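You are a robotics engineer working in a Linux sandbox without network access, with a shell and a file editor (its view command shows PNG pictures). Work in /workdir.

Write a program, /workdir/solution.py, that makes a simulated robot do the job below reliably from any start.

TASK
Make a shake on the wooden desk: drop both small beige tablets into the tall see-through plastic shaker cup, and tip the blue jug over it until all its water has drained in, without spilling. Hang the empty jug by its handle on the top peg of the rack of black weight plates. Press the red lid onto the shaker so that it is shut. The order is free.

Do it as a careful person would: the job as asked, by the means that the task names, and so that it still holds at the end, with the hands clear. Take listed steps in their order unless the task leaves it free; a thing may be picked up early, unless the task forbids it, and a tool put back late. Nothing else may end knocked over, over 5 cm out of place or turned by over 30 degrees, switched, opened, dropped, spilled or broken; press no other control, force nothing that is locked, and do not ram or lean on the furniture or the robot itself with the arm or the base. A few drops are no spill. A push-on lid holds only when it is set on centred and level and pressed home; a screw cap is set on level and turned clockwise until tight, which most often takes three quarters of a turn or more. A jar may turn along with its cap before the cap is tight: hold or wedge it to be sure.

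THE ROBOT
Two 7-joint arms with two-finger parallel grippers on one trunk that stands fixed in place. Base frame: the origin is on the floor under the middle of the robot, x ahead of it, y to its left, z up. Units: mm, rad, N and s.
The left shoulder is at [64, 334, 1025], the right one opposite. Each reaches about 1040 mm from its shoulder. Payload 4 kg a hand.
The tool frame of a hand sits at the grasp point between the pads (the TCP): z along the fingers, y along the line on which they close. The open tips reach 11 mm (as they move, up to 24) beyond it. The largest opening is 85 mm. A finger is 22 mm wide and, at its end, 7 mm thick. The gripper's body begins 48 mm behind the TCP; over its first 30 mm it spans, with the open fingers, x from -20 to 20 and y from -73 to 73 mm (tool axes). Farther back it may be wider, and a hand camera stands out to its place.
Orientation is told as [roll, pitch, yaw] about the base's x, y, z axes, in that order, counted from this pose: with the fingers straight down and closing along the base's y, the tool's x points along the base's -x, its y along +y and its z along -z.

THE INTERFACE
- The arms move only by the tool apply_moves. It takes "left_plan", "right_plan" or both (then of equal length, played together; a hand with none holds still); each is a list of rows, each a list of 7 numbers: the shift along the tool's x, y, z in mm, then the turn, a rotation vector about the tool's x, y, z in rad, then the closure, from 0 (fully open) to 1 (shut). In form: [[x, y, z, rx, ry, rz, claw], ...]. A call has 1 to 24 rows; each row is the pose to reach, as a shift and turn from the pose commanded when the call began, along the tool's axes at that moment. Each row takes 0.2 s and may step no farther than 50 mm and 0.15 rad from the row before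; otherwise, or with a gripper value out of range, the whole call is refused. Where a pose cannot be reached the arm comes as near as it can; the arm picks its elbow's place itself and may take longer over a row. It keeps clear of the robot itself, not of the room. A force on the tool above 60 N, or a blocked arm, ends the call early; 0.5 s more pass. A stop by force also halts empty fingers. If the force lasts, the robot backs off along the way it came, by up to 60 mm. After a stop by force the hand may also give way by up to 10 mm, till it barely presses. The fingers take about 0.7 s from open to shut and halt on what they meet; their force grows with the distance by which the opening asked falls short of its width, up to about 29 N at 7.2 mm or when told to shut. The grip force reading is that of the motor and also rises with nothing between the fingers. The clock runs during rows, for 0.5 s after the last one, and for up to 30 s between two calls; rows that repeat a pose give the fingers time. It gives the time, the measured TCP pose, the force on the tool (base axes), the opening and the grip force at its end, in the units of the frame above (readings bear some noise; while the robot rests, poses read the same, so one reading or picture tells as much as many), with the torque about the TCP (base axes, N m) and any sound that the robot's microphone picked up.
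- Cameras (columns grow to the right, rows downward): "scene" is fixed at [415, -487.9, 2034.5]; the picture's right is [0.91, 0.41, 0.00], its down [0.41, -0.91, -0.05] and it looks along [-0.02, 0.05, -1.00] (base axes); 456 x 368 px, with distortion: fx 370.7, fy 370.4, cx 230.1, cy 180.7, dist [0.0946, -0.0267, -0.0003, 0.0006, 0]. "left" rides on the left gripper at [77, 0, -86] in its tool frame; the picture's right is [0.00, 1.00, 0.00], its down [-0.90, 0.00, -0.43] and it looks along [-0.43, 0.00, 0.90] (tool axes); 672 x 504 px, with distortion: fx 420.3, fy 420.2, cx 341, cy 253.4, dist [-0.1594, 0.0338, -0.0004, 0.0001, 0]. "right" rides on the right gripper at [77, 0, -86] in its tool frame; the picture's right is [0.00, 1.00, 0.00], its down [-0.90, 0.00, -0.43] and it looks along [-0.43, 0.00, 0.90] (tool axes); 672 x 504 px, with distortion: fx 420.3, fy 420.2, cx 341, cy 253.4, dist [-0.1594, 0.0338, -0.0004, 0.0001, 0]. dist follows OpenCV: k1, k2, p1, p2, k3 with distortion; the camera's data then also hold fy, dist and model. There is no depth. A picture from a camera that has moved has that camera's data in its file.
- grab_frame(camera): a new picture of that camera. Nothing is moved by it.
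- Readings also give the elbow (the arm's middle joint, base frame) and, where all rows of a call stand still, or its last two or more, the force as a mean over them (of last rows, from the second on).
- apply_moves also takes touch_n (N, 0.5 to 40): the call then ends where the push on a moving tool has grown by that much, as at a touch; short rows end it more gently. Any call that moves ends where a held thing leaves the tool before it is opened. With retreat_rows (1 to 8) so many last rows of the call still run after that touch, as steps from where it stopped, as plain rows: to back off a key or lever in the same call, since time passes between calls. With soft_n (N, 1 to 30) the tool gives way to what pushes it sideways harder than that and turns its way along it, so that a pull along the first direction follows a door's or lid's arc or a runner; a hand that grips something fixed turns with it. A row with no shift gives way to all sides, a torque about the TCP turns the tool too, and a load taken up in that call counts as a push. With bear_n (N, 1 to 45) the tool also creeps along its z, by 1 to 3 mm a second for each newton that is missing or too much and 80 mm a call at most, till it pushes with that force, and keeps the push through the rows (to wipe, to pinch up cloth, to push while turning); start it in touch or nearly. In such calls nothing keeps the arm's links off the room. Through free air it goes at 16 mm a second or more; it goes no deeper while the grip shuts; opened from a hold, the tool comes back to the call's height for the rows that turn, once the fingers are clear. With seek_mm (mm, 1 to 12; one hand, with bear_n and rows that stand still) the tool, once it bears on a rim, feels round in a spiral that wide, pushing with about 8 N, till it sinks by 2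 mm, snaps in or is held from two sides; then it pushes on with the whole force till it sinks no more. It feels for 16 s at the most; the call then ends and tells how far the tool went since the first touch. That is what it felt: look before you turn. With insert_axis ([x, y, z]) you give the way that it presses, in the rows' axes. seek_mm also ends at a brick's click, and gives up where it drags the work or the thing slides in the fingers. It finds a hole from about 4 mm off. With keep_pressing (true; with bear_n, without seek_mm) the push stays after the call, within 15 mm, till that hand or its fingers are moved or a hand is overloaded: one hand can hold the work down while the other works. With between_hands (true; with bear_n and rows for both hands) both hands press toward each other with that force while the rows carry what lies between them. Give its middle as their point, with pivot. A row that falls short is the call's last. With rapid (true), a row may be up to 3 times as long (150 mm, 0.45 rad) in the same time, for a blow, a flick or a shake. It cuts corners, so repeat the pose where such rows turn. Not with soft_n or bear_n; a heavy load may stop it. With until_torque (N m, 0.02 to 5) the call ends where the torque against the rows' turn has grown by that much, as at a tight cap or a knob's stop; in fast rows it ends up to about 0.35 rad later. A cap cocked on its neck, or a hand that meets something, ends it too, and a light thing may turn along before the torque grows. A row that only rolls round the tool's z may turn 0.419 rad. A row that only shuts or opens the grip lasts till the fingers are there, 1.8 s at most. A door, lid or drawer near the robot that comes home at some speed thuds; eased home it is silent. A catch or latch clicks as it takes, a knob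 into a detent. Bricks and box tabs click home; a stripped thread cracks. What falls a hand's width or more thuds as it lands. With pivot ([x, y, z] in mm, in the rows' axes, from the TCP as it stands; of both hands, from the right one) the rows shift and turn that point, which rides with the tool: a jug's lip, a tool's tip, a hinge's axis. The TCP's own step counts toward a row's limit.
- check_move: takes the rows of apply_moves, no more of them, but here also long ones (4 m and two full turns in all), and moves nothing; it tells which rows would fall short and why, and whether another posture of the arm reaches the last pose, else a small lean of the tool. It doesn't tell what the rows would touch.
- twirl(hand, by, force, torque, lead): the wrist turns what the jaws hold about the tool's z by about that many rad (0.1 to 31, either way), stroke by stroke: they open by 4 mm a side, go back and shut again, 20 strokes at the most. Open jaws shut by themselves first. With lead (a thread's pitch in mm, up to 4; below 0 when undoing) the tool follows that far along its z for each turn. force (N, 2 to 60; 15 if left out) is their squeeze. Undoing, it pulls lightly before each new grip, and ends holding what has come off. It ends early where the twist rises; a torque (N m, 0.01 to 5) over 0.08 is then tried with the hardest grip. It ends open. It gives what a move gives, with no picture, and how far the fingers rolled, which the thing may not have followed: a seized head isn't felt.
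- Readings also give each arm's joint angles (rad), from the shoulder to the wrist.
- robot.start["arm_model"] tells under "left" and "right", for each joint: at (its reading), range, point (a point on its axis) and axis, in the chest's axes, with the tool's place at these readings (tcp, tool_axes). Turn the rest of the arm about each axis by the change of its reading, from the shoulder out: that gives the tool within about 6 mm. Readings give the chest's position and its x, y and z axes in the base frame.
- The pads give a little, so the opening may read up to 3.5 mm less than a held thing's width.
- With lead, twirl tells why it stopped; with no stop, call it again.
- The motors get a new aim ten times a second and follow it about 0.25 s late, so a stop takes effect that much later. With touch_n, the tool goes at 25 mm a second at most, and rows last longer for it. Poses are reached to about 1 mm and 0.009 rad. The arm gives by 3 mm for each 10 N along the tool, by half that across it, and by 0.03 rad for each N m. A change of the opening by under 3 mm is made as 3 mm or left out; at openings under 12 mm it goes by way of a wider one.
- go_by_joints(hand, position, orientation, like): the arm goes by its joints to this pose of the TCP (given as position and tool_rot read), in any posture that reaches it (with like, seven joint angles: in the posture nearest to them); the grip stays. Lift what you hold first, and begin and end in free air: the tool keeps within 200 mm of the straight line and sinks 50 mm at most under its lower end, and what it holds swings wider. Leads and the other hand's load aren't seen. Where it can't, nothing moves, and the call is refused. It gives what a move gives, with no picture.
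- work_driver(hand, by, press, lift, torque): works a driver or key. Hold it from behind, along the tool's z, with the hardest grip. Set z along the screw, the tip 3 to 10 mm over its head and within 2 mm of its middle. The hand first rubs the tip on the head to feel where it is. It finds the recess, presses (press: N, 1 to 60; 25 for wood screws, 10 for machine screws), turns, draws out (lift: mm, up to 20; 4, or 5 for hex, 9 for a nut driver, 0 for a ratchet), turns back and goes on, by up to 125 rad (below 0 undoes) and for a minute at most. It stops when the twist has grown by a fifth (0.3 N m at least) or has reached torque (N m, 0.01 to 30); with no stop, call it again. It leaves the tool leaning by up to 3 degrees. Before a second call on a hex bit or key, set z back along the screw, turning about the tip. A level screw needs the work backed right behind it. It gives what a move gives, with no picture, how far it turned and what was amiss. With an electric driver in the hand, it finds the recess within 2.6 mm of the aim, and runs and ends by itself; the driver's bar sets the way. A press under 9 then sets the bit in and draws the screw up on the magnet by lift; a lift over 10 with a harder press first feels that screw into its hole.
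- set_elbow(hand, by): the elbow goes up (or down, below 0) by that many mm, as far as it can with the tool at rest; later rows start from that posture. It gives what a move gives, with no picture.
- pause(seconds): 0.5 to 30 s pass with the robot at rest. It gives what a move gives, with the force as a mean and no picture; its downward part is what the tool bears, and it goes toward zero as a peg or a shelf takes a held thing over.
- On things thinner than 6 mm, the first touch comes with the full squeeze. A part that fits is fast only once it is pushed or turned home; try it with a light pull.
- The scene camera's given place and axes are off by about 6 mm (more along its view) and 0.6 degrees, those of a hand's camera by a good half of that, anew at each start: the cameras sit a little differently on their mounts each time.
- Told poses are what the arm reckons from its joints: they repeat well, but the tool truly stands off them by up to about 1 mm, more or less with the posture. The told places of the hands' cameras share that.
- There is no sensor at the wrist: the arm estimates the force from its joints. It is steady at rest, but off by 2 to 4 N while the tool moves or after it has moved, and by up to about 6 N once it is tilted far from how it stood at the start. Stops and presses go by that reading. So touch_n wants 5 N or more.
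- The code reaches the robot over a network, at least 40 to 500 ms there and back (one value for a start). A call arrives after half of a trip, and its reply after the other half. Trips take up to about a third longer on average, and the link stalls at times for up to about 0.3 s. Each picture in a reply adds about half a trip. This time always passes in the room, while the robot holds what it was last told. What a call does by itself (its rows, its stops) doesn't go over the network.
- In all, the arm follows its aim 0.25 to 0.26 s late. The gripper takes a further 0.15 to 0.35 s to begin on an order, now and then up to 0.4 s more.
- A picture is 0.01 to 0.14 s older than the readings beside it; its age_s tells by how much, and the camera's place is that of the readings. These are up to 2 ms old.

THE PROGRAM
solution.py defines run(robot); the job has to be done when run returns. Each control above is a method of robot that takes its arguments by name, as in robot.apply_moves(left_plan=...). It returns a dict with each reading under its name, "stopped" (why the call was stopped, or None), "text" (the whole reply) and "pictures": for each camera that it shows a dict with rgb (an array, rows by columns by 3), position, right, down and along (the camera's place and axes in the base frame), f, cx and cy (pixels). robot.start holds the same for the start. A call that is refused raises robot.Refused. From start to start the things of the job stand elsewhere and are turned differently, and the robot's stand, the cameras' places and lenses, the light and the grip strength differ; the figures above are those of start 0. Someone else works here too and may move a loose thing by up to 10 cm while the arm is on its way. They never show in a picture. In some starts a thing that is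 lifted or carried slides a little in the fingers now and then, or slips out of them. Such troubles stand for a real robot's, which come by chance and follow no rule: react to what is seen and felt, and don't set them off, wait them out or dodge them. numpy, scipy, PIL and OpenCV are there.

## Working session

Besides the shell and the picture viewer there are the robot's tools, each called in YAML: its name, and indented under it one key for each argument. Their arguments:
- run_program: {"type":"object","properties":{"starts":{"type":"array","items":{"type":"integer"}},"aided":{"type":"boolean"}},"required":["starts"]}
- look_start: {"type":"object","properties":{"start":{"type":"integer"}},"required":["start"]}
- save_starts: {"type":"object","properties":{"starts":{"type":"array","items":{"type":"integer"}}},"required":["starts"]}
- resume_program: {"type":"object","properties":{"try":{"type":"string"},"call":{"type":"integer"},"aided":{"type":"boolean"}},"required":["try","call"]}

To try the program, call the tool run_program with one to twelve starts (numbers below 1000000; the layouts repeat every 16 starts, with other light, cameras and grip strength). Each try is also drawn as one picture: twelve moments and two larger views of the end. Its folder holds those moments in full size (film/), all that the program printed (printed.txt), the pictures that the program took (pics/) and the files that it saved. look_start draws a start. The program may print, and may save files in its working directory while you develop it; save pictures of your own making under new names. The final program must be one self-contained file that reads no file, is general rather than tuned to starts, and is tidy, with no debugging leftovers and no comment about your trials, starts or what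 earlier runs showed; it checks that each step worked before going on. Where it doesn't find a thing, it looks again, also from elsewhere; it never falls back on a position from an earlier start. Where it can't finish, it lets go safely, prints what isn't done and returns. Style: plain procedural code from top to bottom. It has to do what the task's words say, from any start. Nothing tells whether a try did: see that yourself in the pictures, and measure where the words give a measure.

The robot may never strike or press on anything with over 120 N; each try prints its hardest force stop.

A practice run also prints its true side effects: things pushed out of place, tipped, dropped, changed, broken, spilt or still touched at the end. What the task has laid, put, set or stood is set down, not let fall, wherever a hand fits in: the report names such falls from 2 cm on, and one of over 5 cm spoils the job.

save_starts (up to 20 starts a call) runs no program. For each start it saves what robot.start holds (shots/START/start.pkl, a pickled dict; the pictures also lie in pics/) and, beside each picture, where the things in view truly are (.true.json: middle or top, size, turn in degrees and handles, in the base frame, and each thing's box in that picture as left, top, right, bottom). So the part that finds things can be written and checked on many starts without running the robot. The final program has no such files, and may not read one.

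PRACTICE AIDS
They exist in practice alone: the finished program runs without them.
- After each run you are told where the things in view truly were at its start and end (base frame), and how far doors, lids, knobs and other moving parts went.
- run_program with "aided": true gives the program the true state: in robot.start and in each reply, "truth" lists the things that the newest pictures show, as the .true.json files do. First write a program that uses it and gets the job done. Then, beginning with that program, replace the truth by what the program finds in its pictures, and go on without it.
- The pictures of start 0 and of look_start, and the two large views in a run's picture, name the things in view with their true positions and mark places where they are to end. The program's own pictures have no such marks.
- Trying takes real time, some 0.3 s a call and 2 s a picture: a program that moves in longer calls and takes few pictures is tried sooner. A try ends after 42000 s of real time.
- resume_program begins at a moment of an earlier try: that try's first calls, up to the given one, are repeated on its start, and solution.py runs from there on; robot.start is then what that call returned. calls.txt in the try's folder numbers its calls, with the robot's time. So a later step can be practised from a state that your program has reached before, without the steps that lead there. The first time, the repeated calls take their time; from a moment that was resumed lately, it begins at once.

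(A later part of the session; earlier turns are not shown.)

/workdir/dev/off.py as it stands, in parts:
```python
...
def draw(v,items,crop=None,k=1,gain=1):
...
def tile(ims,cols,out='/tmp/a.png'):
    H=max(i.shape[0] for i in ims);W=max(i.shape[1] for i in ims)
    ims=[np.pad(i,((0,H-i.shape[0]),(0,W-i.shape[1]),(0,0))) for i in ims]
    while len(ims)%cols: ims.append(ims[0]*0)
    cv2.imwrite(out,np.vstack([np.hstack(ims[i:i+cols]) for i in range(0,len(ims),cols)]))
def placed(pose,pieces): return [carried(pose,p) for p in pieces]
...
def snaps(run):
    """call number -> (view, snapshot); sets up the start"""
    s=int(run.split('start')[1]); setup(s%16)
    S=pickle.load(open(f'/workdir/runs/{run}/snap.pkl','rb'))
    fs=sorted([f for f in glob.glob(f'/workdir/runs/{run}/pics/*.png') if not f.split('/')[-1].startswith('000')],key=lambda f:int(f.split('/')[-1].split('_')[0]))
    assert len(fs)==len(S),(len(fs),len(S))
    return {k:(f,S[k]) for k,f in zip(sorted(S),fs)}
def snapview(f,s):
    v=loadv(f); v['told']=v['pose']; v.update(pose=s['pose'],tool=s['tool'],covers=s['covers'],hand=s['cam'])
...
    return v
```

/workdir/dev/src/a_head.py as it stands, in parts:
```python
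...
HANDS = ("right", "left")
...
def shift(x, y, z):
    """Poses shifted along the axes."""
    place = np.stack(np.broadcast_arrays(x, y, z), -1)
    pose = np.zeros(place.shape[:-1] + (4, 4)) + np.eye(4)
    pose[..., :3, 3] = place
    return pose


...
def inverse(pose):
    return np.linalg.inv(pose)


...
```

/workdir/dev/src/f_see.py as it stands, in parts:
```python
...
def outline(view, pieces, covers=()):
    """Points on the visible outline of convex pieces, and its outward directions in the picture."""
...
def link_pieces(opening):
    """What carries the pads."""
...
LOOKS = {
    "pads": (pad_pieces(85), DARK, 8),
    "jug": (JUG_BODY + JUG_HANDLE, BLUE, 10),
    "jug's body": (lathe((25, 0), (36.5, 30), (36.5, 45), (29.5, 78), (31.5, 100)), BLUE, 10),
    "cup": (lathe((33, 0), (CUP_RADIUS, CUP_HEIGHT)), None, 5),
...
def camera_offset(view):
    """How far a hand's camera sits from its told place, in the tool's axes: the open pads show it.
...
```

```bash
cd /workdir; cat dev/src/f_see.py; cat dev/off.py dev/pics.py; grep -n "look" runs/014_start13/printed.txt | cut -c1-60 | head -50
```

```text
# ---------------------------------------------------------------- pictures

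def view_of(picture):
    """A picture freed of its lens's distortion (NaN where it shows nothing), with its camera."""
    lens = np.array([[picture["f"], 0, picture["cx"]], [0, picture.get("fy", picture["f"]), picture["cy"]], [0, 0, 1]])
    plain = lens + [[0, 0, 50], [0, 0, 40], [0, 0, 0]]
    rows, columns = picture["rgb"].shape[:2]
    maps = cv2.initUndistortRectifyMap(lens, np.array(picture.get("dist", np.zeros(5)), float), None, plain,
                                       (columns + 100, rows + 80), cv2.CV_32FC1)
    pose = np.eye(4)
    pose[:3] = np.transpose([picture[key] for key in ("right", "down", "along", "position")])
    rgb = cv2.remap(picture["rgb"].astype(np.float32), *maps, cv2.INTER_CUBIC, borderValue=(np.nan,) * 3)
    return {"rgb": rgb, "lens": plain, "pose": pose, "covers": []}


def pixels(view, points):
    local = (np.asarray(points, float) - spot(view["pose"])) @ view["pose"][:3, :3] @ view["lens"].T
    return np.clip(local[..., :2] / np.maximum(local[..., 2:], 1e-3), -9999, 9999)


def at_height(view, places, z):
    """Where the rays through pixels meet a level plane."""
    rays = np.insert(np.asarray(places, float), 2, 1, -1) @ inverse(view["lens"]).T @ view["pose"][:3, :3].T
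    return spot(view["pose"]) + rays * (z - spot(view["pose"])[2]) / rays[..., 2:]


def sample(image, places):
    places = places.astype(np.float32)
    return cv2.remap(image, places[..., 0], places[..., 1], cv2.INTER_LINEAR, borderValue=(np.nan,) * 4)


def painted(view, pieces):
    """A mask of convex pieces."""
    mask = np.zeros(view["rgb"].shape[:2], np.uint8)
    for piece in pieces:
        cv2.fillConvexPoly(mask, cv2.convexHull((16 * pixels(view, piece)).astype(np.int32)), 1, shift=4)
    return mask


def flattened(view, frame, xs, ys):
    """The picture as it lies on a frame's x-y plane, without what the hand covers."""
    points = np.stack(np.meshgrid(xs, ys), -1) @ frame[:3, :2].T + spot(frame)
    return sample(np.where(painted(view, view["covers"])[..., None], np.float32(np.nan), view["rgb"]),
                  pixels(view, points))


def slopes(image, blur):
    smooth = cv2.GaussianBlur(image, (2 * int(2 * blur) + 1,) * 2, blur)
    return [np.nan_to_num(g) for g in np.gradient(smooth, axis=(1, 0))]


def outline(view, pieces, covers=()):
    """Points on the visible outline of convex pieces, and its outward directions in the picture."""
    points, outward = [], []
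    for piece in pieces:
        flat = pixels(view, piece)
        hull = cv2.convexHull(flat.astype(np.float32), returnPoints=False)[:, 0]
        first, last = hull, np.roll(hull, -1)
        along = flat[last] - flat[first]
        counts = np.clip(np.linalg.norm(along, axis=1) / 4, 1, 60).astype(int)
        edge = np.repeat(np.arange(len(hull)), counts)
        share = (np.arange(len(edge)) - (np.cumsum(counts) - counts)[edge] + 0.5) / counts[edge]
        points.append(piece[first][edge] + share[:, None] * (piece[last] - piece[first])[edge])
        outward.append(unit(along[edge, ::-1] * [1, -1]))
    points, outward = np.vstack(points), np.vstack(outward)
    flat = pixels(view, points)[:, None]
    own = sample(painted(view, pieces).astype(np.float32), flat + 1.2 * outward[:, None])[:, 0]
    hidden = sample(painted(view, [*covers, *view["covers"]]) + 0 * view["rgb"][..., 0], flat)[:, 0]
    seen = (own < 0.5) & (hidden < 0.5)
    return points[seen], outward[seen]


def edges_near(view, points, outward, colour, reach):
    """The strongest edge across the outline at each point: its pixel and its strength. With a colour,
    only edges count where that colour falls off outward."""
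    steps = np.arange(-reach - 1, reach + 1.1, 0.5)
    flat = pixels(view, points)
    lines = sample(view["rgb"], flat[:, None] + steps[:, None] * outward[:, None])
    fall = np.nan_to_num(lines[:, :-4] - lines[:, 4:])
    strength = np.linalg.norm(fall, axis=-1) if colour is None else fall @ np.float32(colour)
    best = np.argmax(strength[:, 1:-1] * (1 - 0.4 * (steps[3:-3] / reach) ** 2), 1) + 1
    before, peak, after = (strength[np.arange(len(best)), best + k] for k in (-1, 0, 1))
    finer = np.clip((after - before) / np.maximum(4 * (2 * peak - before - after), 1e-3), -0.25, 0.25)
    return flat + (steps[best + 2] + finer)[:, None] * outward, np.where(peak >= np.maximum(before, after), peak, 0)


def fit(view, kind, guess, spread, reaches=(12, 6, 3), covers=(), pivot=None):
    """The pose near a guess at which a thing's outline lies on the picture's edges, and the share of the
    outline that does. The spread tells how far each of the six freedoms may plausibly be off (mm and
    degrees), in the thing's own axes or in those of a pivot."""
    pieces, colour, least = LOOKS[kind]
    spread = np.array(spread, float)
    pivot = guess if pivot is None else pivot
    free, pose, from_pivot = np.zeros(6), guess, inverse(pivot) @ guess

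    def moved(free):
        return pivot @ pose_of(free[:3] * spread[:3], free[3:] * spread[3:] * DEG) @ from_pivot

    def misses(free):
        return ((pixels(view, carried(moved(free), own)) - found) * outward).sum(1)[strength > least]

    for reach in reaches:
        points, outward = outline(view, placed(pose, pieces), covers)
        if len(points) < 20:
            return guess, 0.0
        own = carried(inverse(pose), points)
        found, strength = edges_near(view, points, outward, colour, reach)
        for _ in range(6):
            miss = misses(free)
            slope = np.stack([(misses(free + step) - miss) * 1000 for step in np.eye(6) / 1000], 1)
            weighted = slope.T * 0.2 / (1 + (3 * miss / reach) ** 2) ** 2
            free = free - np.linalg.solve(weighted @ slope + np.eye(6), weighted @ miss + free)
        pose = moved(free)
    return pose, (np.abs(misses(free)) < 1.5).sum() / len(points)


# ---------------------------------------------------------------- how the things look

def circle(radius, z, count=48):
    angle = np.arange(count) * 2 * np.pi / count
    return np.stack([radius * np.cos(angle), radius * np.sin(angle), z + 0 * angle], 1)


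def joined(sections):
    """Convex pieces between each cross-section and the next."""
    return [np.vstack(pair) for pair in zip(sections, sections[1:])]


def placed(pose, pieces):
    return [carried(pose, piece) for piece in pieces]


def lathe(*profile):
    return joined([circle(radius, z) for radius, z in profile])


def box(xs, ys, zs):
    return np.stack(grid(xs, ys, zs), 1).astype(float)


def on_peg(radius, near, far, z=0.0):
    """A disc round one of the rack's pegs."""
    return [carried(shift(0, 0, z) @ turn("y", np.pi / 2), piece) for piece in lathe((radius, near), (radius, far))]


def jug_pieces():
    """Rings (radius, height, the spout's bulge) for the body, and an oval tube for the handle."""
    rings = [(24.7, 0, 0), (27.6, 3, 0), (30.5, 11, 0), (33.4, 20, 0), (36.3, 30, 0), (37.1, 38, 0), (36.4, 46, 0),
             (33.1, 60, 0), (30.9, 70, 0), (29.4, 78, 0.4), (30, 85, 2.4), (31.1, 92, 4.5), (31.3, 98.6, 7.5),
             (31.1, 100.1, 7.5)]
    bulge = np.exp(-(np.linspace(-180, 174, 60) / 19.6) ** 2)
    body = [circle(radius + spout * bulge, z, 60) for radius, z, spout in rings]
    out, side, _ = circle(1, 0, 16).T
    handle = [np.stack([x + 4.1 * dz * out, 6.4 * side, z - 4.1 * dx * out], 1)
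              for (x, z), (dx, dz) in zip(HANDLE_PATH, unit(np.gradient(HANDLE_PATH, axis=0)))]
    return joined(body), joined(handle)


def pad_pieces(opening):
    corner = circle(3.6, 0, 24)[:7, :2] + [7.05, fingertip(opening) - 3.6]
    face = np.vstack([corner, [10.65, fingertip(opening) - 37]])
    return [np.array([(i * x, side * (opening / 2 + y), z) for x, z in face for i in (-1, 1) for y in (0, 6)])
            for side in (-1, 1)]


def link_pieces(opening):
    """What carries the pads."""
    y, tip = opening / 2, fingertip(opening)
    knuckle = box((-20, 20), (y - 3, y + 28), [tip - 44])
    pieces = [np.vstack([box((-9, 12), (y + 5, y + 16), [tip - 10]), box((-9, 14), (y + 5, y + 24), [tip - 44])]),
              np.vstack([knuckle, box((-20, 20), (15, 75), [-62])])]
    return [piece * [1, side, 1] for piece in pieces for side in (-1, 1)]


JUG_BODY, JUG_HANDLE = jug_pieces()
PLATES = on_peg(PLATE_RADIUS, 115, 121, -3) + on_peg(PLATE_RADIUS, 139, 145, -3)
PEG = on_peg(PEG_RADIUS, -3, PEG_FREE)
POST = [box((150, 200), (-25, 25), (-1100, 130))]
LOWER_RACK = (on_peg(80, 98, 150, -222) + on_peg(100, 64, 150, -480) + on_peg(115, 52, 150, -760)
              + [box((-30, 260), (-200, 200), (-1119, -1100))])
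DARK, BLUE, RED = (-0.33, -0.33, -0.33), (-1, -0.2, 0.9), (1, -1, 0)
# For each kind: its convex pieces, the colour that marks it, and the least step that counts as an edge.
LOOKS = {
    "pads": (pad_pieces(85), DARK, 8),
    "jug": (JUG_BODY + JUG_HANDLE, BLUE, 10),
    "jug's body": (lathe((25, 0), (36.5, 30), (36.5, 45), (29.5, 78), (31.5, 100)), BLUE, 10),
    "cup": (lathe((33, 0), (CUP_RADIUS, CUP_HEIGHT)), None, 5),
    "lid": (lathe((LID_RADIUS - 2, 0), (LID_RADIUS, 2), (LID_RADIUS, 12), (LID_RADIUS - 2, LID_HEIGHT))
            + lathe((KNOB_RADIUS, LID_HEIGHT), (KNOB_RADIUS, KNOB_TOP)), RED, 15),
    "tablet": (lathe((TABLET_RADIUS, 0), (TABLET_RADIUS, TABLET_HEIGHT)), None, 8),
    "plates": (PLATES, DARK, 6),
    "peg": (PEG, None, 10),
}


# ---------------------------------------------------------------- finding things

def camera_offset(view):
    """How far a hand's camera sits from its told place, in the tool's axes: the open pads show it.
    Returns how well they fit, and that offset."""
    view = dict(view, pose=inverse(view["tool"]) @ view["told"], covers=[])
    trials, found = np.stack(grid(*[np.arange(-11, 11.1)] * 3), 1), []
    points, outward = outline(view, LOOKS["pads"][0], link_pieces(85))
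    places, light = pixels(view, points + trials[:, None]), np.log(view["rgb"].mean(-1) + 25)
    contrast = sample(light, places + 2 * outward) - sample(light, places - 2 * outward)
    scores = np.nansum(np.clip(contrast, -0.4, 0.4), 1)
    for _ in range(3):
        guess = shift(*trials[np.argmax(scores)])
        scores[np.linalg.norm(trials - spot(guess), axis=1) < 3] = -np.inf
        pose, share = fit(view, "pads", guess, (3, 3, 3, 0, 0, 0), (4, 3, 2), placed(guess, link_pieces(85)))
        found.append((share, -spot(pose)))
    return max(found, key=lambda pair: pair[0])


def find_desk(views):
    """The desk's frame, from the two straight edges at which the colour of its wood ends."""
    axis = np.arange(-1300, 1300, 4.0)
    places, falls = [], []
    for view in views:
        rgb = flattened(view, shift(0, 0, DESK_HEIGHT), axis, axis)
        wood = np.clip((rgb[..., 1] - rgb[..., 2]) / (rgb[..., 1] + 60), 0, 0.3) ** 2
        fall = -np.stack(slopes(wood, 1.5), -1)
        edge = np.linalg.norm(fall, axis=-1) > 0.0015
        place, camera = np.stack(np.meshgrid(axis, axis), -1)[edge], spot(view["pose"])
        lower_edge = ((camera[:2] - place) * fall[edge]).sum(1, keepdims=True) > 0
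        places.append(place + lower_edge * (place - camera[:2]) * DESK_THICKNESS / (camera[2] - DESK_HEIGHT))
        falls.append(fall[edge])
    places, falls = np.vstack(places), np.vstack(falls)

    def longest(angle, allowed):
        outward = np.array([np.cos(angle), np.sin(angle)])
        some = allowed(places @ outward) & (unit(falls) @ outward > 0.94)
        offsets, weights = places[some] @ outward, np.minimum(falls[some] @ outward, 0.006)
        votes = np.convolve(np.histogram(offsets, 2000, (-2000, 2000), weights=weights)[0], np.hanning(11), "same")
        return votes.max(), 2.0 * np.argmax(votes) - 1999, angle

    front = max(longest(angle, lambda offset: offset < -200) for angle in np.arange(0, 360, 1.0) * DEG)
    front = max(longest(angle, lambda offset: offset < -200) for angle in front[2] + np.arange(-1, 1, 0.1) * DEG)
    outward = np.array([np.cos(front[2]), np.sin(front[2])])
    inside = front[1] - places @ outward
    on_front = (np.abs(inside) < 5) & (falls @ outward > 0.003)
    last = np.percentile(places[on_front] @ [outward[1], -outward[0]], 97)
    end = longest(front[2] - np.pi / 2, lambda offset: (inside > 0) & (inside < 170) & (offset > last - 20))
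    return turn("z", end[2]) @ shift(end[1] if end[0] > 0.08 else last, front[1], DESK_HEIGHT)


def find_rack(views):
    """Where along the wall the black rack stands out most from what is round it."""
    poses = WORLD["desk"] @ shift(*grid(np.arange(-305, -220, 20), np.arange(150, 1000, 12), [PEG_HEIGHT - DESK_HEIGHT]))
    scores = np.zeros(len(poses))
    for view in views:
        dark = np.clip(1.4 - view["rgb"].mean(-1) / 60, 0, 1)
        dark[painted(view, view["covers"]) > 0] = np.nan
        for i, pose in enumerate(poses):
            points, outward = outline(view, placed(pose, PLATES + POST + LOWER_RACK))
            if len(points):
                across = pixels(view, points)[:, None] + np.array([-6, -3, 3, 6])[:, None] * outward[:, None]
                scores[i] += np.nansum(sample(dark, across) @ [1, 1, -1, -1]) / (len(points) + 100)
    return poses[np.argmax(scores)]


def tints(rgb):
    """Where a picture is strongly red, green and blue."""
    r, g, b = np.moveaxis(cv2.GaussianBlur(np.nan_to_num(rgb), (3, 3), 0) + 10, -1, 0)
    return r > 1.7 * g, g > 1.15 * r, (b > 1.25 * r) & (b > 1.15 * g)


def muted(view):
    """The view without its strongly coloured things."""
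    bold = cv2.morphologyEx(np.any(tints(view["rgb"]), 0).astype(np.uint8), cv2.MORPH_CLOSE, np.ones((15, 15)))
    return dict(view, rgb=np.where(cv2.dilate(bold, np.ones((5, 5)))[..., None], np.float32(np.nan), view["rgb"]))


def edge_field(rgb):
    """The edges' directions as doubled angles. Their strength hardly counts, so that a faint rim does
    as well as a bold one."""
    gx, gy = slopes(np.sqrt(np.maximum(rgb, 0) + 10) @ np.float32([[0.33, 1, 0.7], [0.33, 0, -1], [0.33, -1, 0.3]]), 1.0)
    power = (gx ** 2 + gy ** 2).sum(-1)
    power += 3 * np.median(power[power > 0]) if power.any() else 1
    return (gx ** 2 - gy ** 2).sum(-1) / power, 2 * (gx * gy).sum(-1) / power


def desk_map(view, height):
    return flattened(view, WORLD["desk"] @ shift(0, 0, height), MAP_X, MAP_Y)


def stencil(radius):
    """Distances and directions from the middle of a square of map cells."""
    reach = np.arange(-int(radius / MAP_STEP) - 4, int(radius / MAP_STEP) + 5) * MAP_STEP
    x, y = np.meshgrid(reach, reach)
    return np.hypot(x, y), np.arctan2(y, x)


def mean_over(image, weights, factor=1):
    return cv2.filter2D(np.float32(image), -1, weights * factor / weights.sum(), borderType=cv2.BORDER_CONSTANT)


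def ring_scores(view, height, radius):
    """For each place on the desk, how well edges at a height run round it at a radius (up to 1)."""
    distance, angle = stencil(radius)
    band = np.exp(-((distance - radius) / 1.6) ** 2)
    cosine, sine = edge_field(desk_map(view, height))
    return mean_over(cosine, band, np.cos(2 * angle)) + mean_over(sine, band, np.sin(2 * angle))


def disc_scores(mask, radius):
    """For each place on the desk, how well a disc round it is filled while its surroundings are not."""
    distance = stencil(radius + 14)[0]
    return mean_over(mask, distance < radius - 3) - mean_over(mask, np.abs(distance - radius - 9) < 5)


def peaks(scores, spacing, least, count=5):
    """The highest scores that lie apart from each other, with their poses on the desk."""
    x, y = np.meshgrid(MAP_X, MAP_Y)
    scores, found = scores.copy(), []
    while len(found) < count and scores.max() > least:
        best = np.unravel_index(np.argmax(scores), scores.shape)
        distance = np.hypot(x - x[best], y - y[best])
        weights = np.maximum(scores - 0.7 * scores[best], 0) * (distance < 3.5)
        found.append((scores[best], WORLD["desk"] @ shift(np.average(x, weights=weights), np.average(y, weights=weights), 0)))
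        scores[distance < spacing] = 0
    return found


def surest(found, least):
    score, pose = max(found, key=lambda pair: pair[0], default=(0, None))
    return pose if score > least else None


def in_frame(view, kind, pose):
    """Whether nearly all of a thing lies within the picture."""
    points = carried(pose, LOAD_BALLS[kind][:, :3])
    return np.isfinite(sample(view["rgb"], pixels(view, points)[:, None])).mean() > 0.9


def find_cup(view):
    """The see-through shaker shows only by its rim, its foot and its sides. A poor view of it can only
    confirm the place that is known."""
    plain, found = muted(view), []
    field = cv2.GaussianBlur(np.dstack(edge_field(view["rgb"])), (0, 0), 1.0)
    for score, pose in peaks(ring_scores(plain, CUP_HEIGHT, 36.5) + 0.7 * ring_scores(plain, 1, 32.5), 15, 0.25):
        points, outward = outline(view, placed(pose, LOOKS["cup"][0]))
        if len(points) > 20:
            angle = 2 * np.arctan2(outward[:, 1], outward[:, 0])
            along = sample(field, pixels(view, points)[:, None])[:, 0] * np.stack([np.cos(angle), np.sin(angle)], 1)
            score += np.nansum(along) / (len(points) + 20)
            found.append((score, pose))
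            if "cup" in WORLD and apart(pose, WORLD["cup"]) < 7 and score > 0.7:
                found.append((0.97, WORLD["cup"]))
    return surest(found, 0.95)


def find_tablets(view):
    """Round tops of the right size that have nearly the wood's hue, but are a little pinker."""
    plain = muted(view)
    light = np.log(np.maximum(desk_map(plain, TABLET_HEIGHT), 0) + 10)
    hue = light[..., :2] - light[..., 1:]
    seen = np.isfinite(hue[..., 0])
    wood = seen & (MAP_X < 0) & (MAP_Y[:, None] < 0) & ((MAP_X < -470) | (MAP_Y[:, None] > -190))
    if wood.sum() < 500:
        return []
    hue = np.nan_to_num(hue - np.median(hue[wood], 0))
    beige = seen & (np.abs(hue - [0.05, 0]) < 0.12).all(-1)
    distance = stencil(32)[0]
    top, around = distance < 12, np.abs(distance - 26) < 6
    pinker = mean_over(hue[..., 0], top) - mean_over(hue[..., 0] * beige, around) / (mean_over(beige, around) + 0.01)
    likely = np.clip(pinker / 0.024, 0, 1) * (mean_over(beige, top) > 0.85) * (mean_over(beige, around) > 0.3) * wood
    found = peaks(ring_scores(plain, TABLET_HEIGHT - 0.5, 14.7) * likely, 29, 0.2, 4)
    return [pose for score, pose in found if score > 0.45]


def find_lid(view):
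    guesses = peaks(disc_scores(tints(desk_map(view, LID_HEIGHT))[0], LID_RADIUS), 40, 0.4, 3)
    found = [fit(view, "lid", guess, (6, 6, 1, 0, 0, 0))[::-1] for _, guess in guesses if in_frame(view, "lid", guess)]
    return surest(found, 0.5)


def find_jug(view):
    """The body's blue outline tells the place, and the blue that stands out from it the handle's way."""
    blue, angles = tints(view["rgb"])[2] - 0.4, np.arange(0, 360, 4) * DEG
    handles = carried(turn("z", angles), [(x, 0, z) for x, z in HANDLE_PATH[1:-1]])
    rings = [mean_over(tints(desk_map(view, z))[2], np.abs(stencil(radius)[0] - radius) < 2)
             for radius, z in ((24, 8), (33, 38), (28, 98))]
    guesses = [WORLD["jug"]] if "jug" in WORLD else []
    for _, guess in peaks(cv2.GaussianBlur(np.mean(rings, 0), (0, 0), 2), 30, 0.35, 3):
        body = fit(view, "jug's body", guess, (15, 15, 0, 0, 0, 0), (25, 12, 6))[0]
        beside = np.where(painted(view, [*placed(body, LOOKS["jug's body"][0]), *view["covers"]]), 0, blue)
        votes = np.nansum(sample(np.float32(beside), pixels(view, carried(body, handles))), 1)
        if votes.max() > 1.5:
            votes = np.convolve(np.tile(votes, 3), np.hanning(7), "same")[len(angles):-len(angles)]
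            guesses.append(body @ turn("z", angles[np.argmax(votes)]))
    return surest([fit(view, "jug", guess, (4, 4, 1, 0, 0, 10), (12, 6, 3, 3))[::-1]
                   for guess in guesses if in_frame(view, "jug", guess)], 0.55)


import pickle,json,sys,time,glob
for f in sorted(glob.glob('/workdir/dev/src/*.py')): exec(compile(open(f).read(),f,'exec'))
np.set_printoptions(precision=2,suppress=True,linewidth=180)
def world_from(things):
    W={}
    peg=[x for x in things if 'peg' in x['name']][0]
    F=shift(*peg['top'])@turn('z',(peg['yaw']+90)*DEG)
    W['desk']=F@shift(190,-518,-352); W['rack']=F@shift(-75,0,-12.5)
    W['lid']=W['desk']@shift(-557,-221,0);W['tablets']=[]
    for t in things:
        if t['name']=='shaker cup': W['cup']=shift(*t['centre'][:2],780)
        if t['name']=='milk jug': W['jug']=shift(*t['centre'][:2],780)@turn('z',t['yaw']*DEG)@shift(-18.5,0,0)
        if t['name']=='whey tablet': W['tablets'].append(shift(*t['centre'][:2],780))
    return W
def setup(s):
    d=pickle.load(open(f'/workdir/shots/{s}/start.pkl','rb'));learn_arms(d)
    STATE['reading']=d; WORLD.clear(); WORLD.update(world_from(json.load(open(f'/workdir/shots/{s}/pics/000_scene.true.json'))['things']))
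    return d
def loadv(f):
    c=json.load(open(f[:-4]+'.json')); c['rgb']=cv2.imread(f)[...,::-1].copy(); return view_of(c)
CAM=np.eye(4); CAM[:3,:3]=np.transpose([[0,1,0],[-0.9,0,-0.43],[-0.43,0,0.9]]); CAM[:3,3]=[77,0,-86]
def draw(v,items,crop=None,k=1,gain=1):
    im=np.clip(np.nan_to_num(v['rgb'])*gain,0,255)[...,::-1].astype(np.uint8)
    x0,y0,x1,y1=crop or (0,0,im.shape[1],im.shape[0])
    M=np.array([[k,0,-k*x0],[0,k,-k*y0]],float)
    im=cv2.warpAffine(im,M,(int((x1-x0)*k),int((y1-y0)*k)),flags=cv2.INTER_CUBIC)
    for pts,col in items:
        for p in (pixels(v,pts) if len(pts) else []):
            u,w=int(round((p[0]-x0)*k)),int(round((p[1]-y0)*k))
            if 0<=u<im.shape[1] and 0<=w<im.shape[0]: im[w:w+2,u:u+2]=col
    return im
def tile(ims,cols,out='/tmp/a.png'):
    H=max(i.shape[0] for i in ims);W=max(i.shape[1] for i in ims)
    ims=[np.pad(i,((0,H-i.shape[0]),(0,W-i.shape[1]),(0,0))) for i in ims]
    while len(ims)%cols: ims.append(ims[0]*0)
    cv2.imwrite(out,np.vstack([np.hstack(ims[i:i+cols]) for i in range(0,len(ims),cols)]))
def placed(pose,pieces): return [carried(pose,p) for p in pieces]
MOUNT={}
for _h in HANDS:
    _d=setup(0); MOUNT[_h]=inverse(tool_now(_h))@view_of(_d['pictures'][_h])['pose']
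def runviews(run,h,opens=None,cal=None):
    V={}
    for f in sorted(glob.glob(f'/workdir/runs/{run}/pics/*_{h}.png')):
        v=loadv(f); v['told']=v['pose']; v['tool']=v['pose']@inverse(MOUNT[h]); V[int(f.split('/')[-1].split('_')[0])]=v
    off,share=camera_offset([V[k] for k in (cal or V)]); print('offset',off,share)
    for k,v in V.items():
        v['pose']=v['tool']@shift(*off)@inverse(v['tool'])@v['told']
        o=(opens or {}).get(k,85); v['covers']=placed(v['tool'],pad_pieces(o)+link_pieces(o))
    return V
def allviews(run,things=None):
    """all pictures of a run, calibrated, in order; WORLD from truth"""
    s=int(run.split('start')[1]); d=setup(s%16); V={}
    for h in HANDS:
        fs=sorted(glob.glob(f'/workdir/runs/{run}/pics/*_{h}.png')); vs=[]
        for f in fs:
            v=loadv(f); v['told']=v['pose']; v['tool']=v['pose']@inverse(MOUNT[h]); v['hand']=h; V[int(f.split('/')[-1].split('_')[0]),h]=v; vs.append(v)
        share,off=max((camera_offset(v) for v in vs[:5]),key=lambda p:p[0])
        for v in vs:
            v['pose']=shift(*(v['tool'][:3,:3]@off))@v['told']; v['covers']=placed(v['tool'],pad_pieces(85)+link_pieces(85))
    for f in sorted(glob.glob(f'/workdir/runs/{run}/pics/*_scene.png')): V[int(f.split('/')[-1].split('_')[0]),'scene']=loadv(f)
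    return dict(sorted(V.items()))
SURVEY=[f'007_start{s}' for s in (16,18,20,21,22,25,27,28)]
def snaps(run):
    """call number -> (view, snapshot); sets up the start"""
    s=int(run.split('start')[1]); setup(s%16)
    S=pickle.load(open(f'/workdir/runs/{run}/snap.pkl','rb'))
    fs=sorted([f for f in glob.glob(f'/workdir/runs/{run}/pics/*.png') if not f.split('/')[-1].startswith('000')],key=lambda f:int(f.split('/')[-1].split('_')[0]))
    assert len(fs)==len(S),(len(fs),len(S))
    return {k:(f,S[k]) for k,f in zip(sorted(S),fs)}
def snapview(f,s):
    v=loadv(f); v['told']=v['pose']; v.update(pose=s['pose'],tool=s['tool'],covers=s['covers'],hand=s['cam'])
    WORLD.clear(); WORLD.update(s['world']); STATE.update(held=dict(s["held"]),standing=set(s['standing']),done=set(s['done']),offset=dict(s['offset']),mount=s['mount'],aim=dict(s['aim']))
    return v
"""python3 dev/pics.py run cols scale calls..."""
import sys,glob,pickle,cv2,numpy as np
run=sys.argv[1]; S=pickle.load(open(f'/workdir/runs/{run}/snap.pkl','rb'))
fs=sorted([f for f in glob.glob(f'/workdir/runs/{run}/pics/*.png') if not f.split('/')[-1].startswith('000')],key=lambda f:int(f.split('/')[-1].split('_')[0]))
F=dict(zip(sorted(S),fs[len(fs)-len(S):])); cols=int(sys.argv[2]); k=float(sys.argv[3]); ims=[]
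for n in map(int,sys.argv[4:]):
    i=cv2.imread(F[n]); c=np.zeros((504,672,3),np.uint8); c[:i.shape[0],:i.shape[1]]=i
    cv2.putText(c,f'#{n}',(5,25),0,0.9,(0,255,255),2); ims.append(cv2.resize(c,None,fx=k,fy=k,interpolation=cv2.INTER_AREA))
while len(ims)%cols: ims.append(ims[0]*0)
cv2.imwrite('/tmp/a.png',np.vstack([np.hstack(ims[i:i+cols]) for i in range(0,len(ims),cols)]))
3:#4 look left 0.76 [ 4.1 -2.5 -3.4] 
6:#6 look left 0.76 [ 4.1 -2.5 -3.4] 
8:#8 look left 0.76 [ 4.1 -2.5 -3.4] 
15:#12 look left 0.76 [ 4.1 -2.5 -3.4] 
19:#15 look left 0.76 [ 4.1 -2.5 -3.4] 
22:#17 look left 0.76 [ 4.1 -2.5 -3.4] 
25:#19 look left 0.76 [ 4.1 -2.5 -3.4] 
31:#25 look left 0.77 [ 4.2 -2.5 -3.4] 
35:#28 look left 0.77 [ 4.2 -2.5 -3.4] 
38:#30 look left 0.77 [ 4.2 -2.5 -3.4] 
45:#35 look left 0.77 [ 4.2 -2.5 -3.4] 
49:#37 look left 0.77 [ 4.2 -2.5 -3.4] 
53:#39 look left 0.77 [ 4.2 -2.5 -3.4] 
57:#41 look left 0.77 [ 4.2 -2.5 -3.4] 
70:#49 look left 0.77 [ 4.2 -2.5 -3.4] 
78:#53 look left 0.77 [ 4.2 -2.5 -3.4] 
81:#55 look left 0.77 [ 4.2 -2.5 -3.4] 
85:#58 look left 0.77 [ 4.2 -2.5 -3.4] 
88:#60 look left 0.77 [ 4.2 -2.5 -3.4] 
94:#64 look left 0.77 [ 4.2 -2.5 -3.4] 
99:#68 look left 0.77 [ 4.2 -2.5 -3.4] 
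105:#72 look left 0.77 [ 4.2 -2.5 -3.4] 
109:#75 look left 0.77 [ 4.2 -2.5 -3.4] 
112:#77 look left 0.77 [ 4.2 -2.5 -3.4] 
115:#79 look left 0.77 [ 4.2 -2.5 -3.4] 
121:#83 look left 0.77 [ 4.2 -2.5 -3.4] 
125:#86 look left 0.77 [ 4.2 -2.5 -3.4] 
128:#88 look left 0.77 [ 4.2 -2.5 -3.4] 
134:#92 look left 0.77 [ 4.2 -2.5 -3.4] 
138:#94 look left 0.77 [ 4.2 -2.5 -3.4] 
151:#102 look left 0.77 [ 4.2 -2.5 -3.4] 
159:#106 look left 0.77 [ 4.2 -2.5 -3.4] 
162:#108 look left 0.77 [ 4.2 -2.5 -3.4] 
166:#111 look left 0.77 [ 4.2 -2.5 -3.4] 
169:#113 look left 0.77 [ 4.2 -2.5 -3.4] 
175:#117 look left 0.77 [ 4.2 -2.5 -3.4] 
180:#121 look left 0.77 [ 4.2 -2.5 -3.4] 
185:#128 look right 0.56 [10.8  3.  -9.8] 
190:#131 look right 0.56 [ 0.4 -2.   3.4] 
193:#133 look right 0.56 [ 0.4 -2.   3.4] 
196:#135 look right 0.56 [ 0.4 -2.   3.4] 
200:#138 look right 0.56 [ 0.4 -2.   3.4] 
203:#140 look right 0.56 [ 0.4 -2.   3.4] 
207:#143 look right 0.56 [ 0.4 -2.   3.4] ('jug', [825.0, -1
215:#146 look right 0.56 [ 0.4 -2.   3.4] ('jug', [826.0, -1
218:#148 look right 0.56 [ 0.4 -2.   3.4] ('jug', [827.0, -1
224:#153 look right 0.56 [ 0.4 -2.   3.4] 
231:#156 look right 0.56 [ 0.4 -2.   3.4] 
235:#159 look right 0.56 [ 0.4 -2.   3.4] 
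238:#161 look right 0.58 [ 0.7 -2.   1.5] 
```

```bash
cd /workdir; python3 dev/pics.py 014_start13 3 0.66 17 35 37 41 92 94 128 131 203 ; grep -n "look right" runs/014_start13/printed.txt | cut -c1-60 | sed -n 12,22p
```

```text
235:#159 look right 0.56 [ 0.4 -2.   3.4] 
238:#161 look right 0.58 [ 0.7 -2.   1.5] 
242:#164 look right 0.58 [ 0.7 -2.   1.5] ('jug', [827.0, -1
250:#167 look right 0.58 [ 0.7 -2.   1.5] ('jug', [830.0, -1
253:#169 look right 0.58 [ 0.7 -2.   1.5] ('jug', [829.0, -1
259:#174 look right 0.58 [ 0.7 -2.   1.5] 
266:#177 look right 0.58 [ 0.7 -2.   1.5] 
270:#180 look right 0.58 [ 0.7 -2.   1.5] 
273:#182 look right 0.58 [ 0.7 -2.   1.5] 
277:#185 look right 0.58 [ 0.7 -2.   1.5] ('jug', [830.0, -1
283:#189 look right 0.58 [ 0.7 -2.   1.5] ('jug', [749.0, -1
```

```bash
cd /workdir; python3 dev/pics.py 014_start13 3 0.66 17 35 37 41 92 94 128 131 143 2>&1 | tail -1; grep -n "4.3 -4.1" runs/014_start13/printed.txt | head -1
```

```text
296:#200 look right 0.59 [ 4.3 -4.1 -0.9] 
```

View /tmp/a.png

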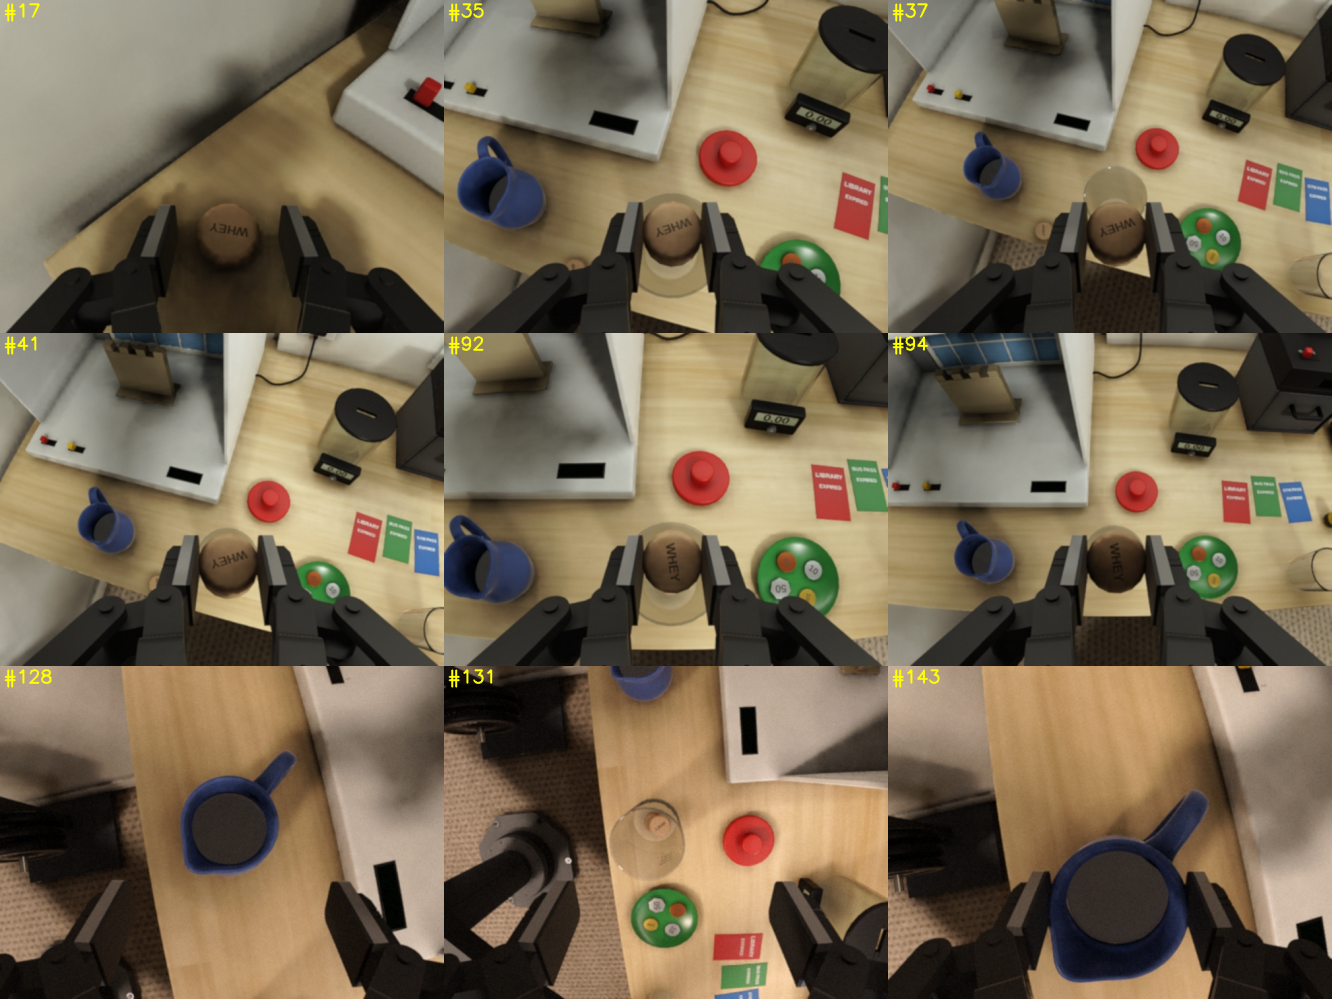

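```bash
cd /workdir; cat > dev/w10.py <<'E'
exec(open('/workdir/dev/off.py').read())
for run in sys.argv[1:]:
    S=snaps(run)
    for h in HANDS:
        o=[]
        for k,(f,s) in S.items():
            if s['cam']!=h or s['opening']<84: continue
            v=snapview(f,s); sh,off=camera_offset(v); o.append(f'#{k} {sh:.2f} {off.round(1)}')
        print(run,h,' | '.join(o))
E
OMP_NUM_THREADS=1 python3 dev/w10.py 014_start13 014_start2; ls runs
```

```text
014_start13 right #128 0.49 [11.5 -7.7 -8.9] | #131 0.56 [ 0.4 -2.   3.4] | #133 0.47 [ 1.1 -2.4  2.5] | #135 0.48 [11.5 -7.7 -8.8] | #138 0.45 [ 1.  -2.4  2.7] | #140 0.56 [ 0.4 -2.1  3.1] | #153 0.37 [ 4.4 -3.9 -1.2] | #156 0.47 [ 9.7 -6.7 -7. ] | #159 0.54 [ 1.4 -2.4  2.2] | #161 0.58 [ 0.7 -2.   1.5] | #174 0.36 [ 1.8 -2.7  1.6] | #177 0.50 [ 1.2 -2.3  2.3] | #180 0.50 [ 0.6 -2.1  1.9] | #182 0.57 [ 0.5 -2.   1.7] | #196 0.44 [ 0.4 -2.   2.3] | #200 0.59 [ 4.3 -4.1 -0.9] | #203 0.54 [ 3.8 -3.8 -0.4] | #205 0.56 [ 3.4 -3.6  0.1] | #246 0.40 [ 0.3 -1.9  3.5] | #248 0.64 [ 0.4 -2.   1.8] | #251 0.62 [ 0.4 -2.   3.1] | #253 0.55 [ 0.5 -2.   1.9] | #278 0.45 [ 5.5 -4.7 -2.3] | #282 0.63 [ 0.2 -2.   2. ]
014_start13 left #4 0.76 [ 4.1 -2.5 -3.4] | #6 0.49 [ 4.2 -2.5 -3.5] | #8 0.59 [ 4.1 -2.5 -4. ] | #12 0.76 [ 4.2 -2.5 -3.6] | #25 0.77 [ 4.2 -2.5 -3.4] | #53 0.62 [ 4.1 -2.5 -3.9] | #55 0.65 [ 4.1 -2.4 -3.4] | #72 0.44 [ 4.4 -2.6 -3.9] | #83 0.50 [ 4.6 -2.7 -3.7] | #106 0.55 [ 4.2 -2.5 -3.2] | #108 0.49 [ 4.5 -2.7 -3.7]
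014_start2 right #9 0.51 [ 3.9 -3.5 -2.1] | #12 0.76 [ 0.7 -1.8  1.9] | #14 0.66 [ 0.7 -1.9  1.6] | #17 0.77 [ 0.7 -1.8  1.9] | #36 0.78 [ 0.7 -1.8  1.9] | #55 0.86 [ 0.6 -1.8  2. ] | #58 0.86 [ 0.6 -1.8  1.8] | #60 0.77 [ 0.6 -1.8  2.1] | #102 0.60 [ 0.6 -1.8  2. ] | #104 0.80 [ 0.6 -1.8  2. ] | #107 0.78 [ 0.7 -1.8  2. ] | #109 0.78 [ 0.7 -1.8  1.9] | #126 0.50 [ 8.3  1.8 -6.5] | #130 0.81 [ 0.6 -1.8  2. ]
014_start2 left #4 0.74 [-1.5 -2.3 -1.2]
002_start1
003_start8
004_start12
005_start12
006_start3
007_start16
007_start18
007_start20
007_start21
007_start22
007_start25
007_start27
007_start28
008_start0
008_start13
009_start13
010_start0
011_start0
012_start6
013_start2
014_start13
014_start2
```

```bash
cd /workdir; cat > dev/w11.py <<'E'
exec(open('/workdir/dev/off.py').read())
S=snaps('014_start13'); ims=[]
for k in (128,200,248):
    f,s=S[k]; v=snapview(f,s); sh,off=camera_offset(v)
    w=dict(v,pose=inverse(v['tool'])@v['told'],covers=[])
    it=[]
    for o,c in ((np.array([.4,-2,1.9]),(0,255,0)),(off,(0,0,255))):
        g=shift(*-o); it.append((outline(w,placed(g,LOOKS['pads'][0]),placed(g,link_pieces(85)))[0],c))
    ims+= [draw(w,it,(60,330,300,560),2.6,1.5),draw(w,it,(480,330,720,560),2.6,1.5)]
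tile(ims,2)
E
OMP_NUM_THREADS=1 python3 dev/w11.py
```

```text
(no output)
```

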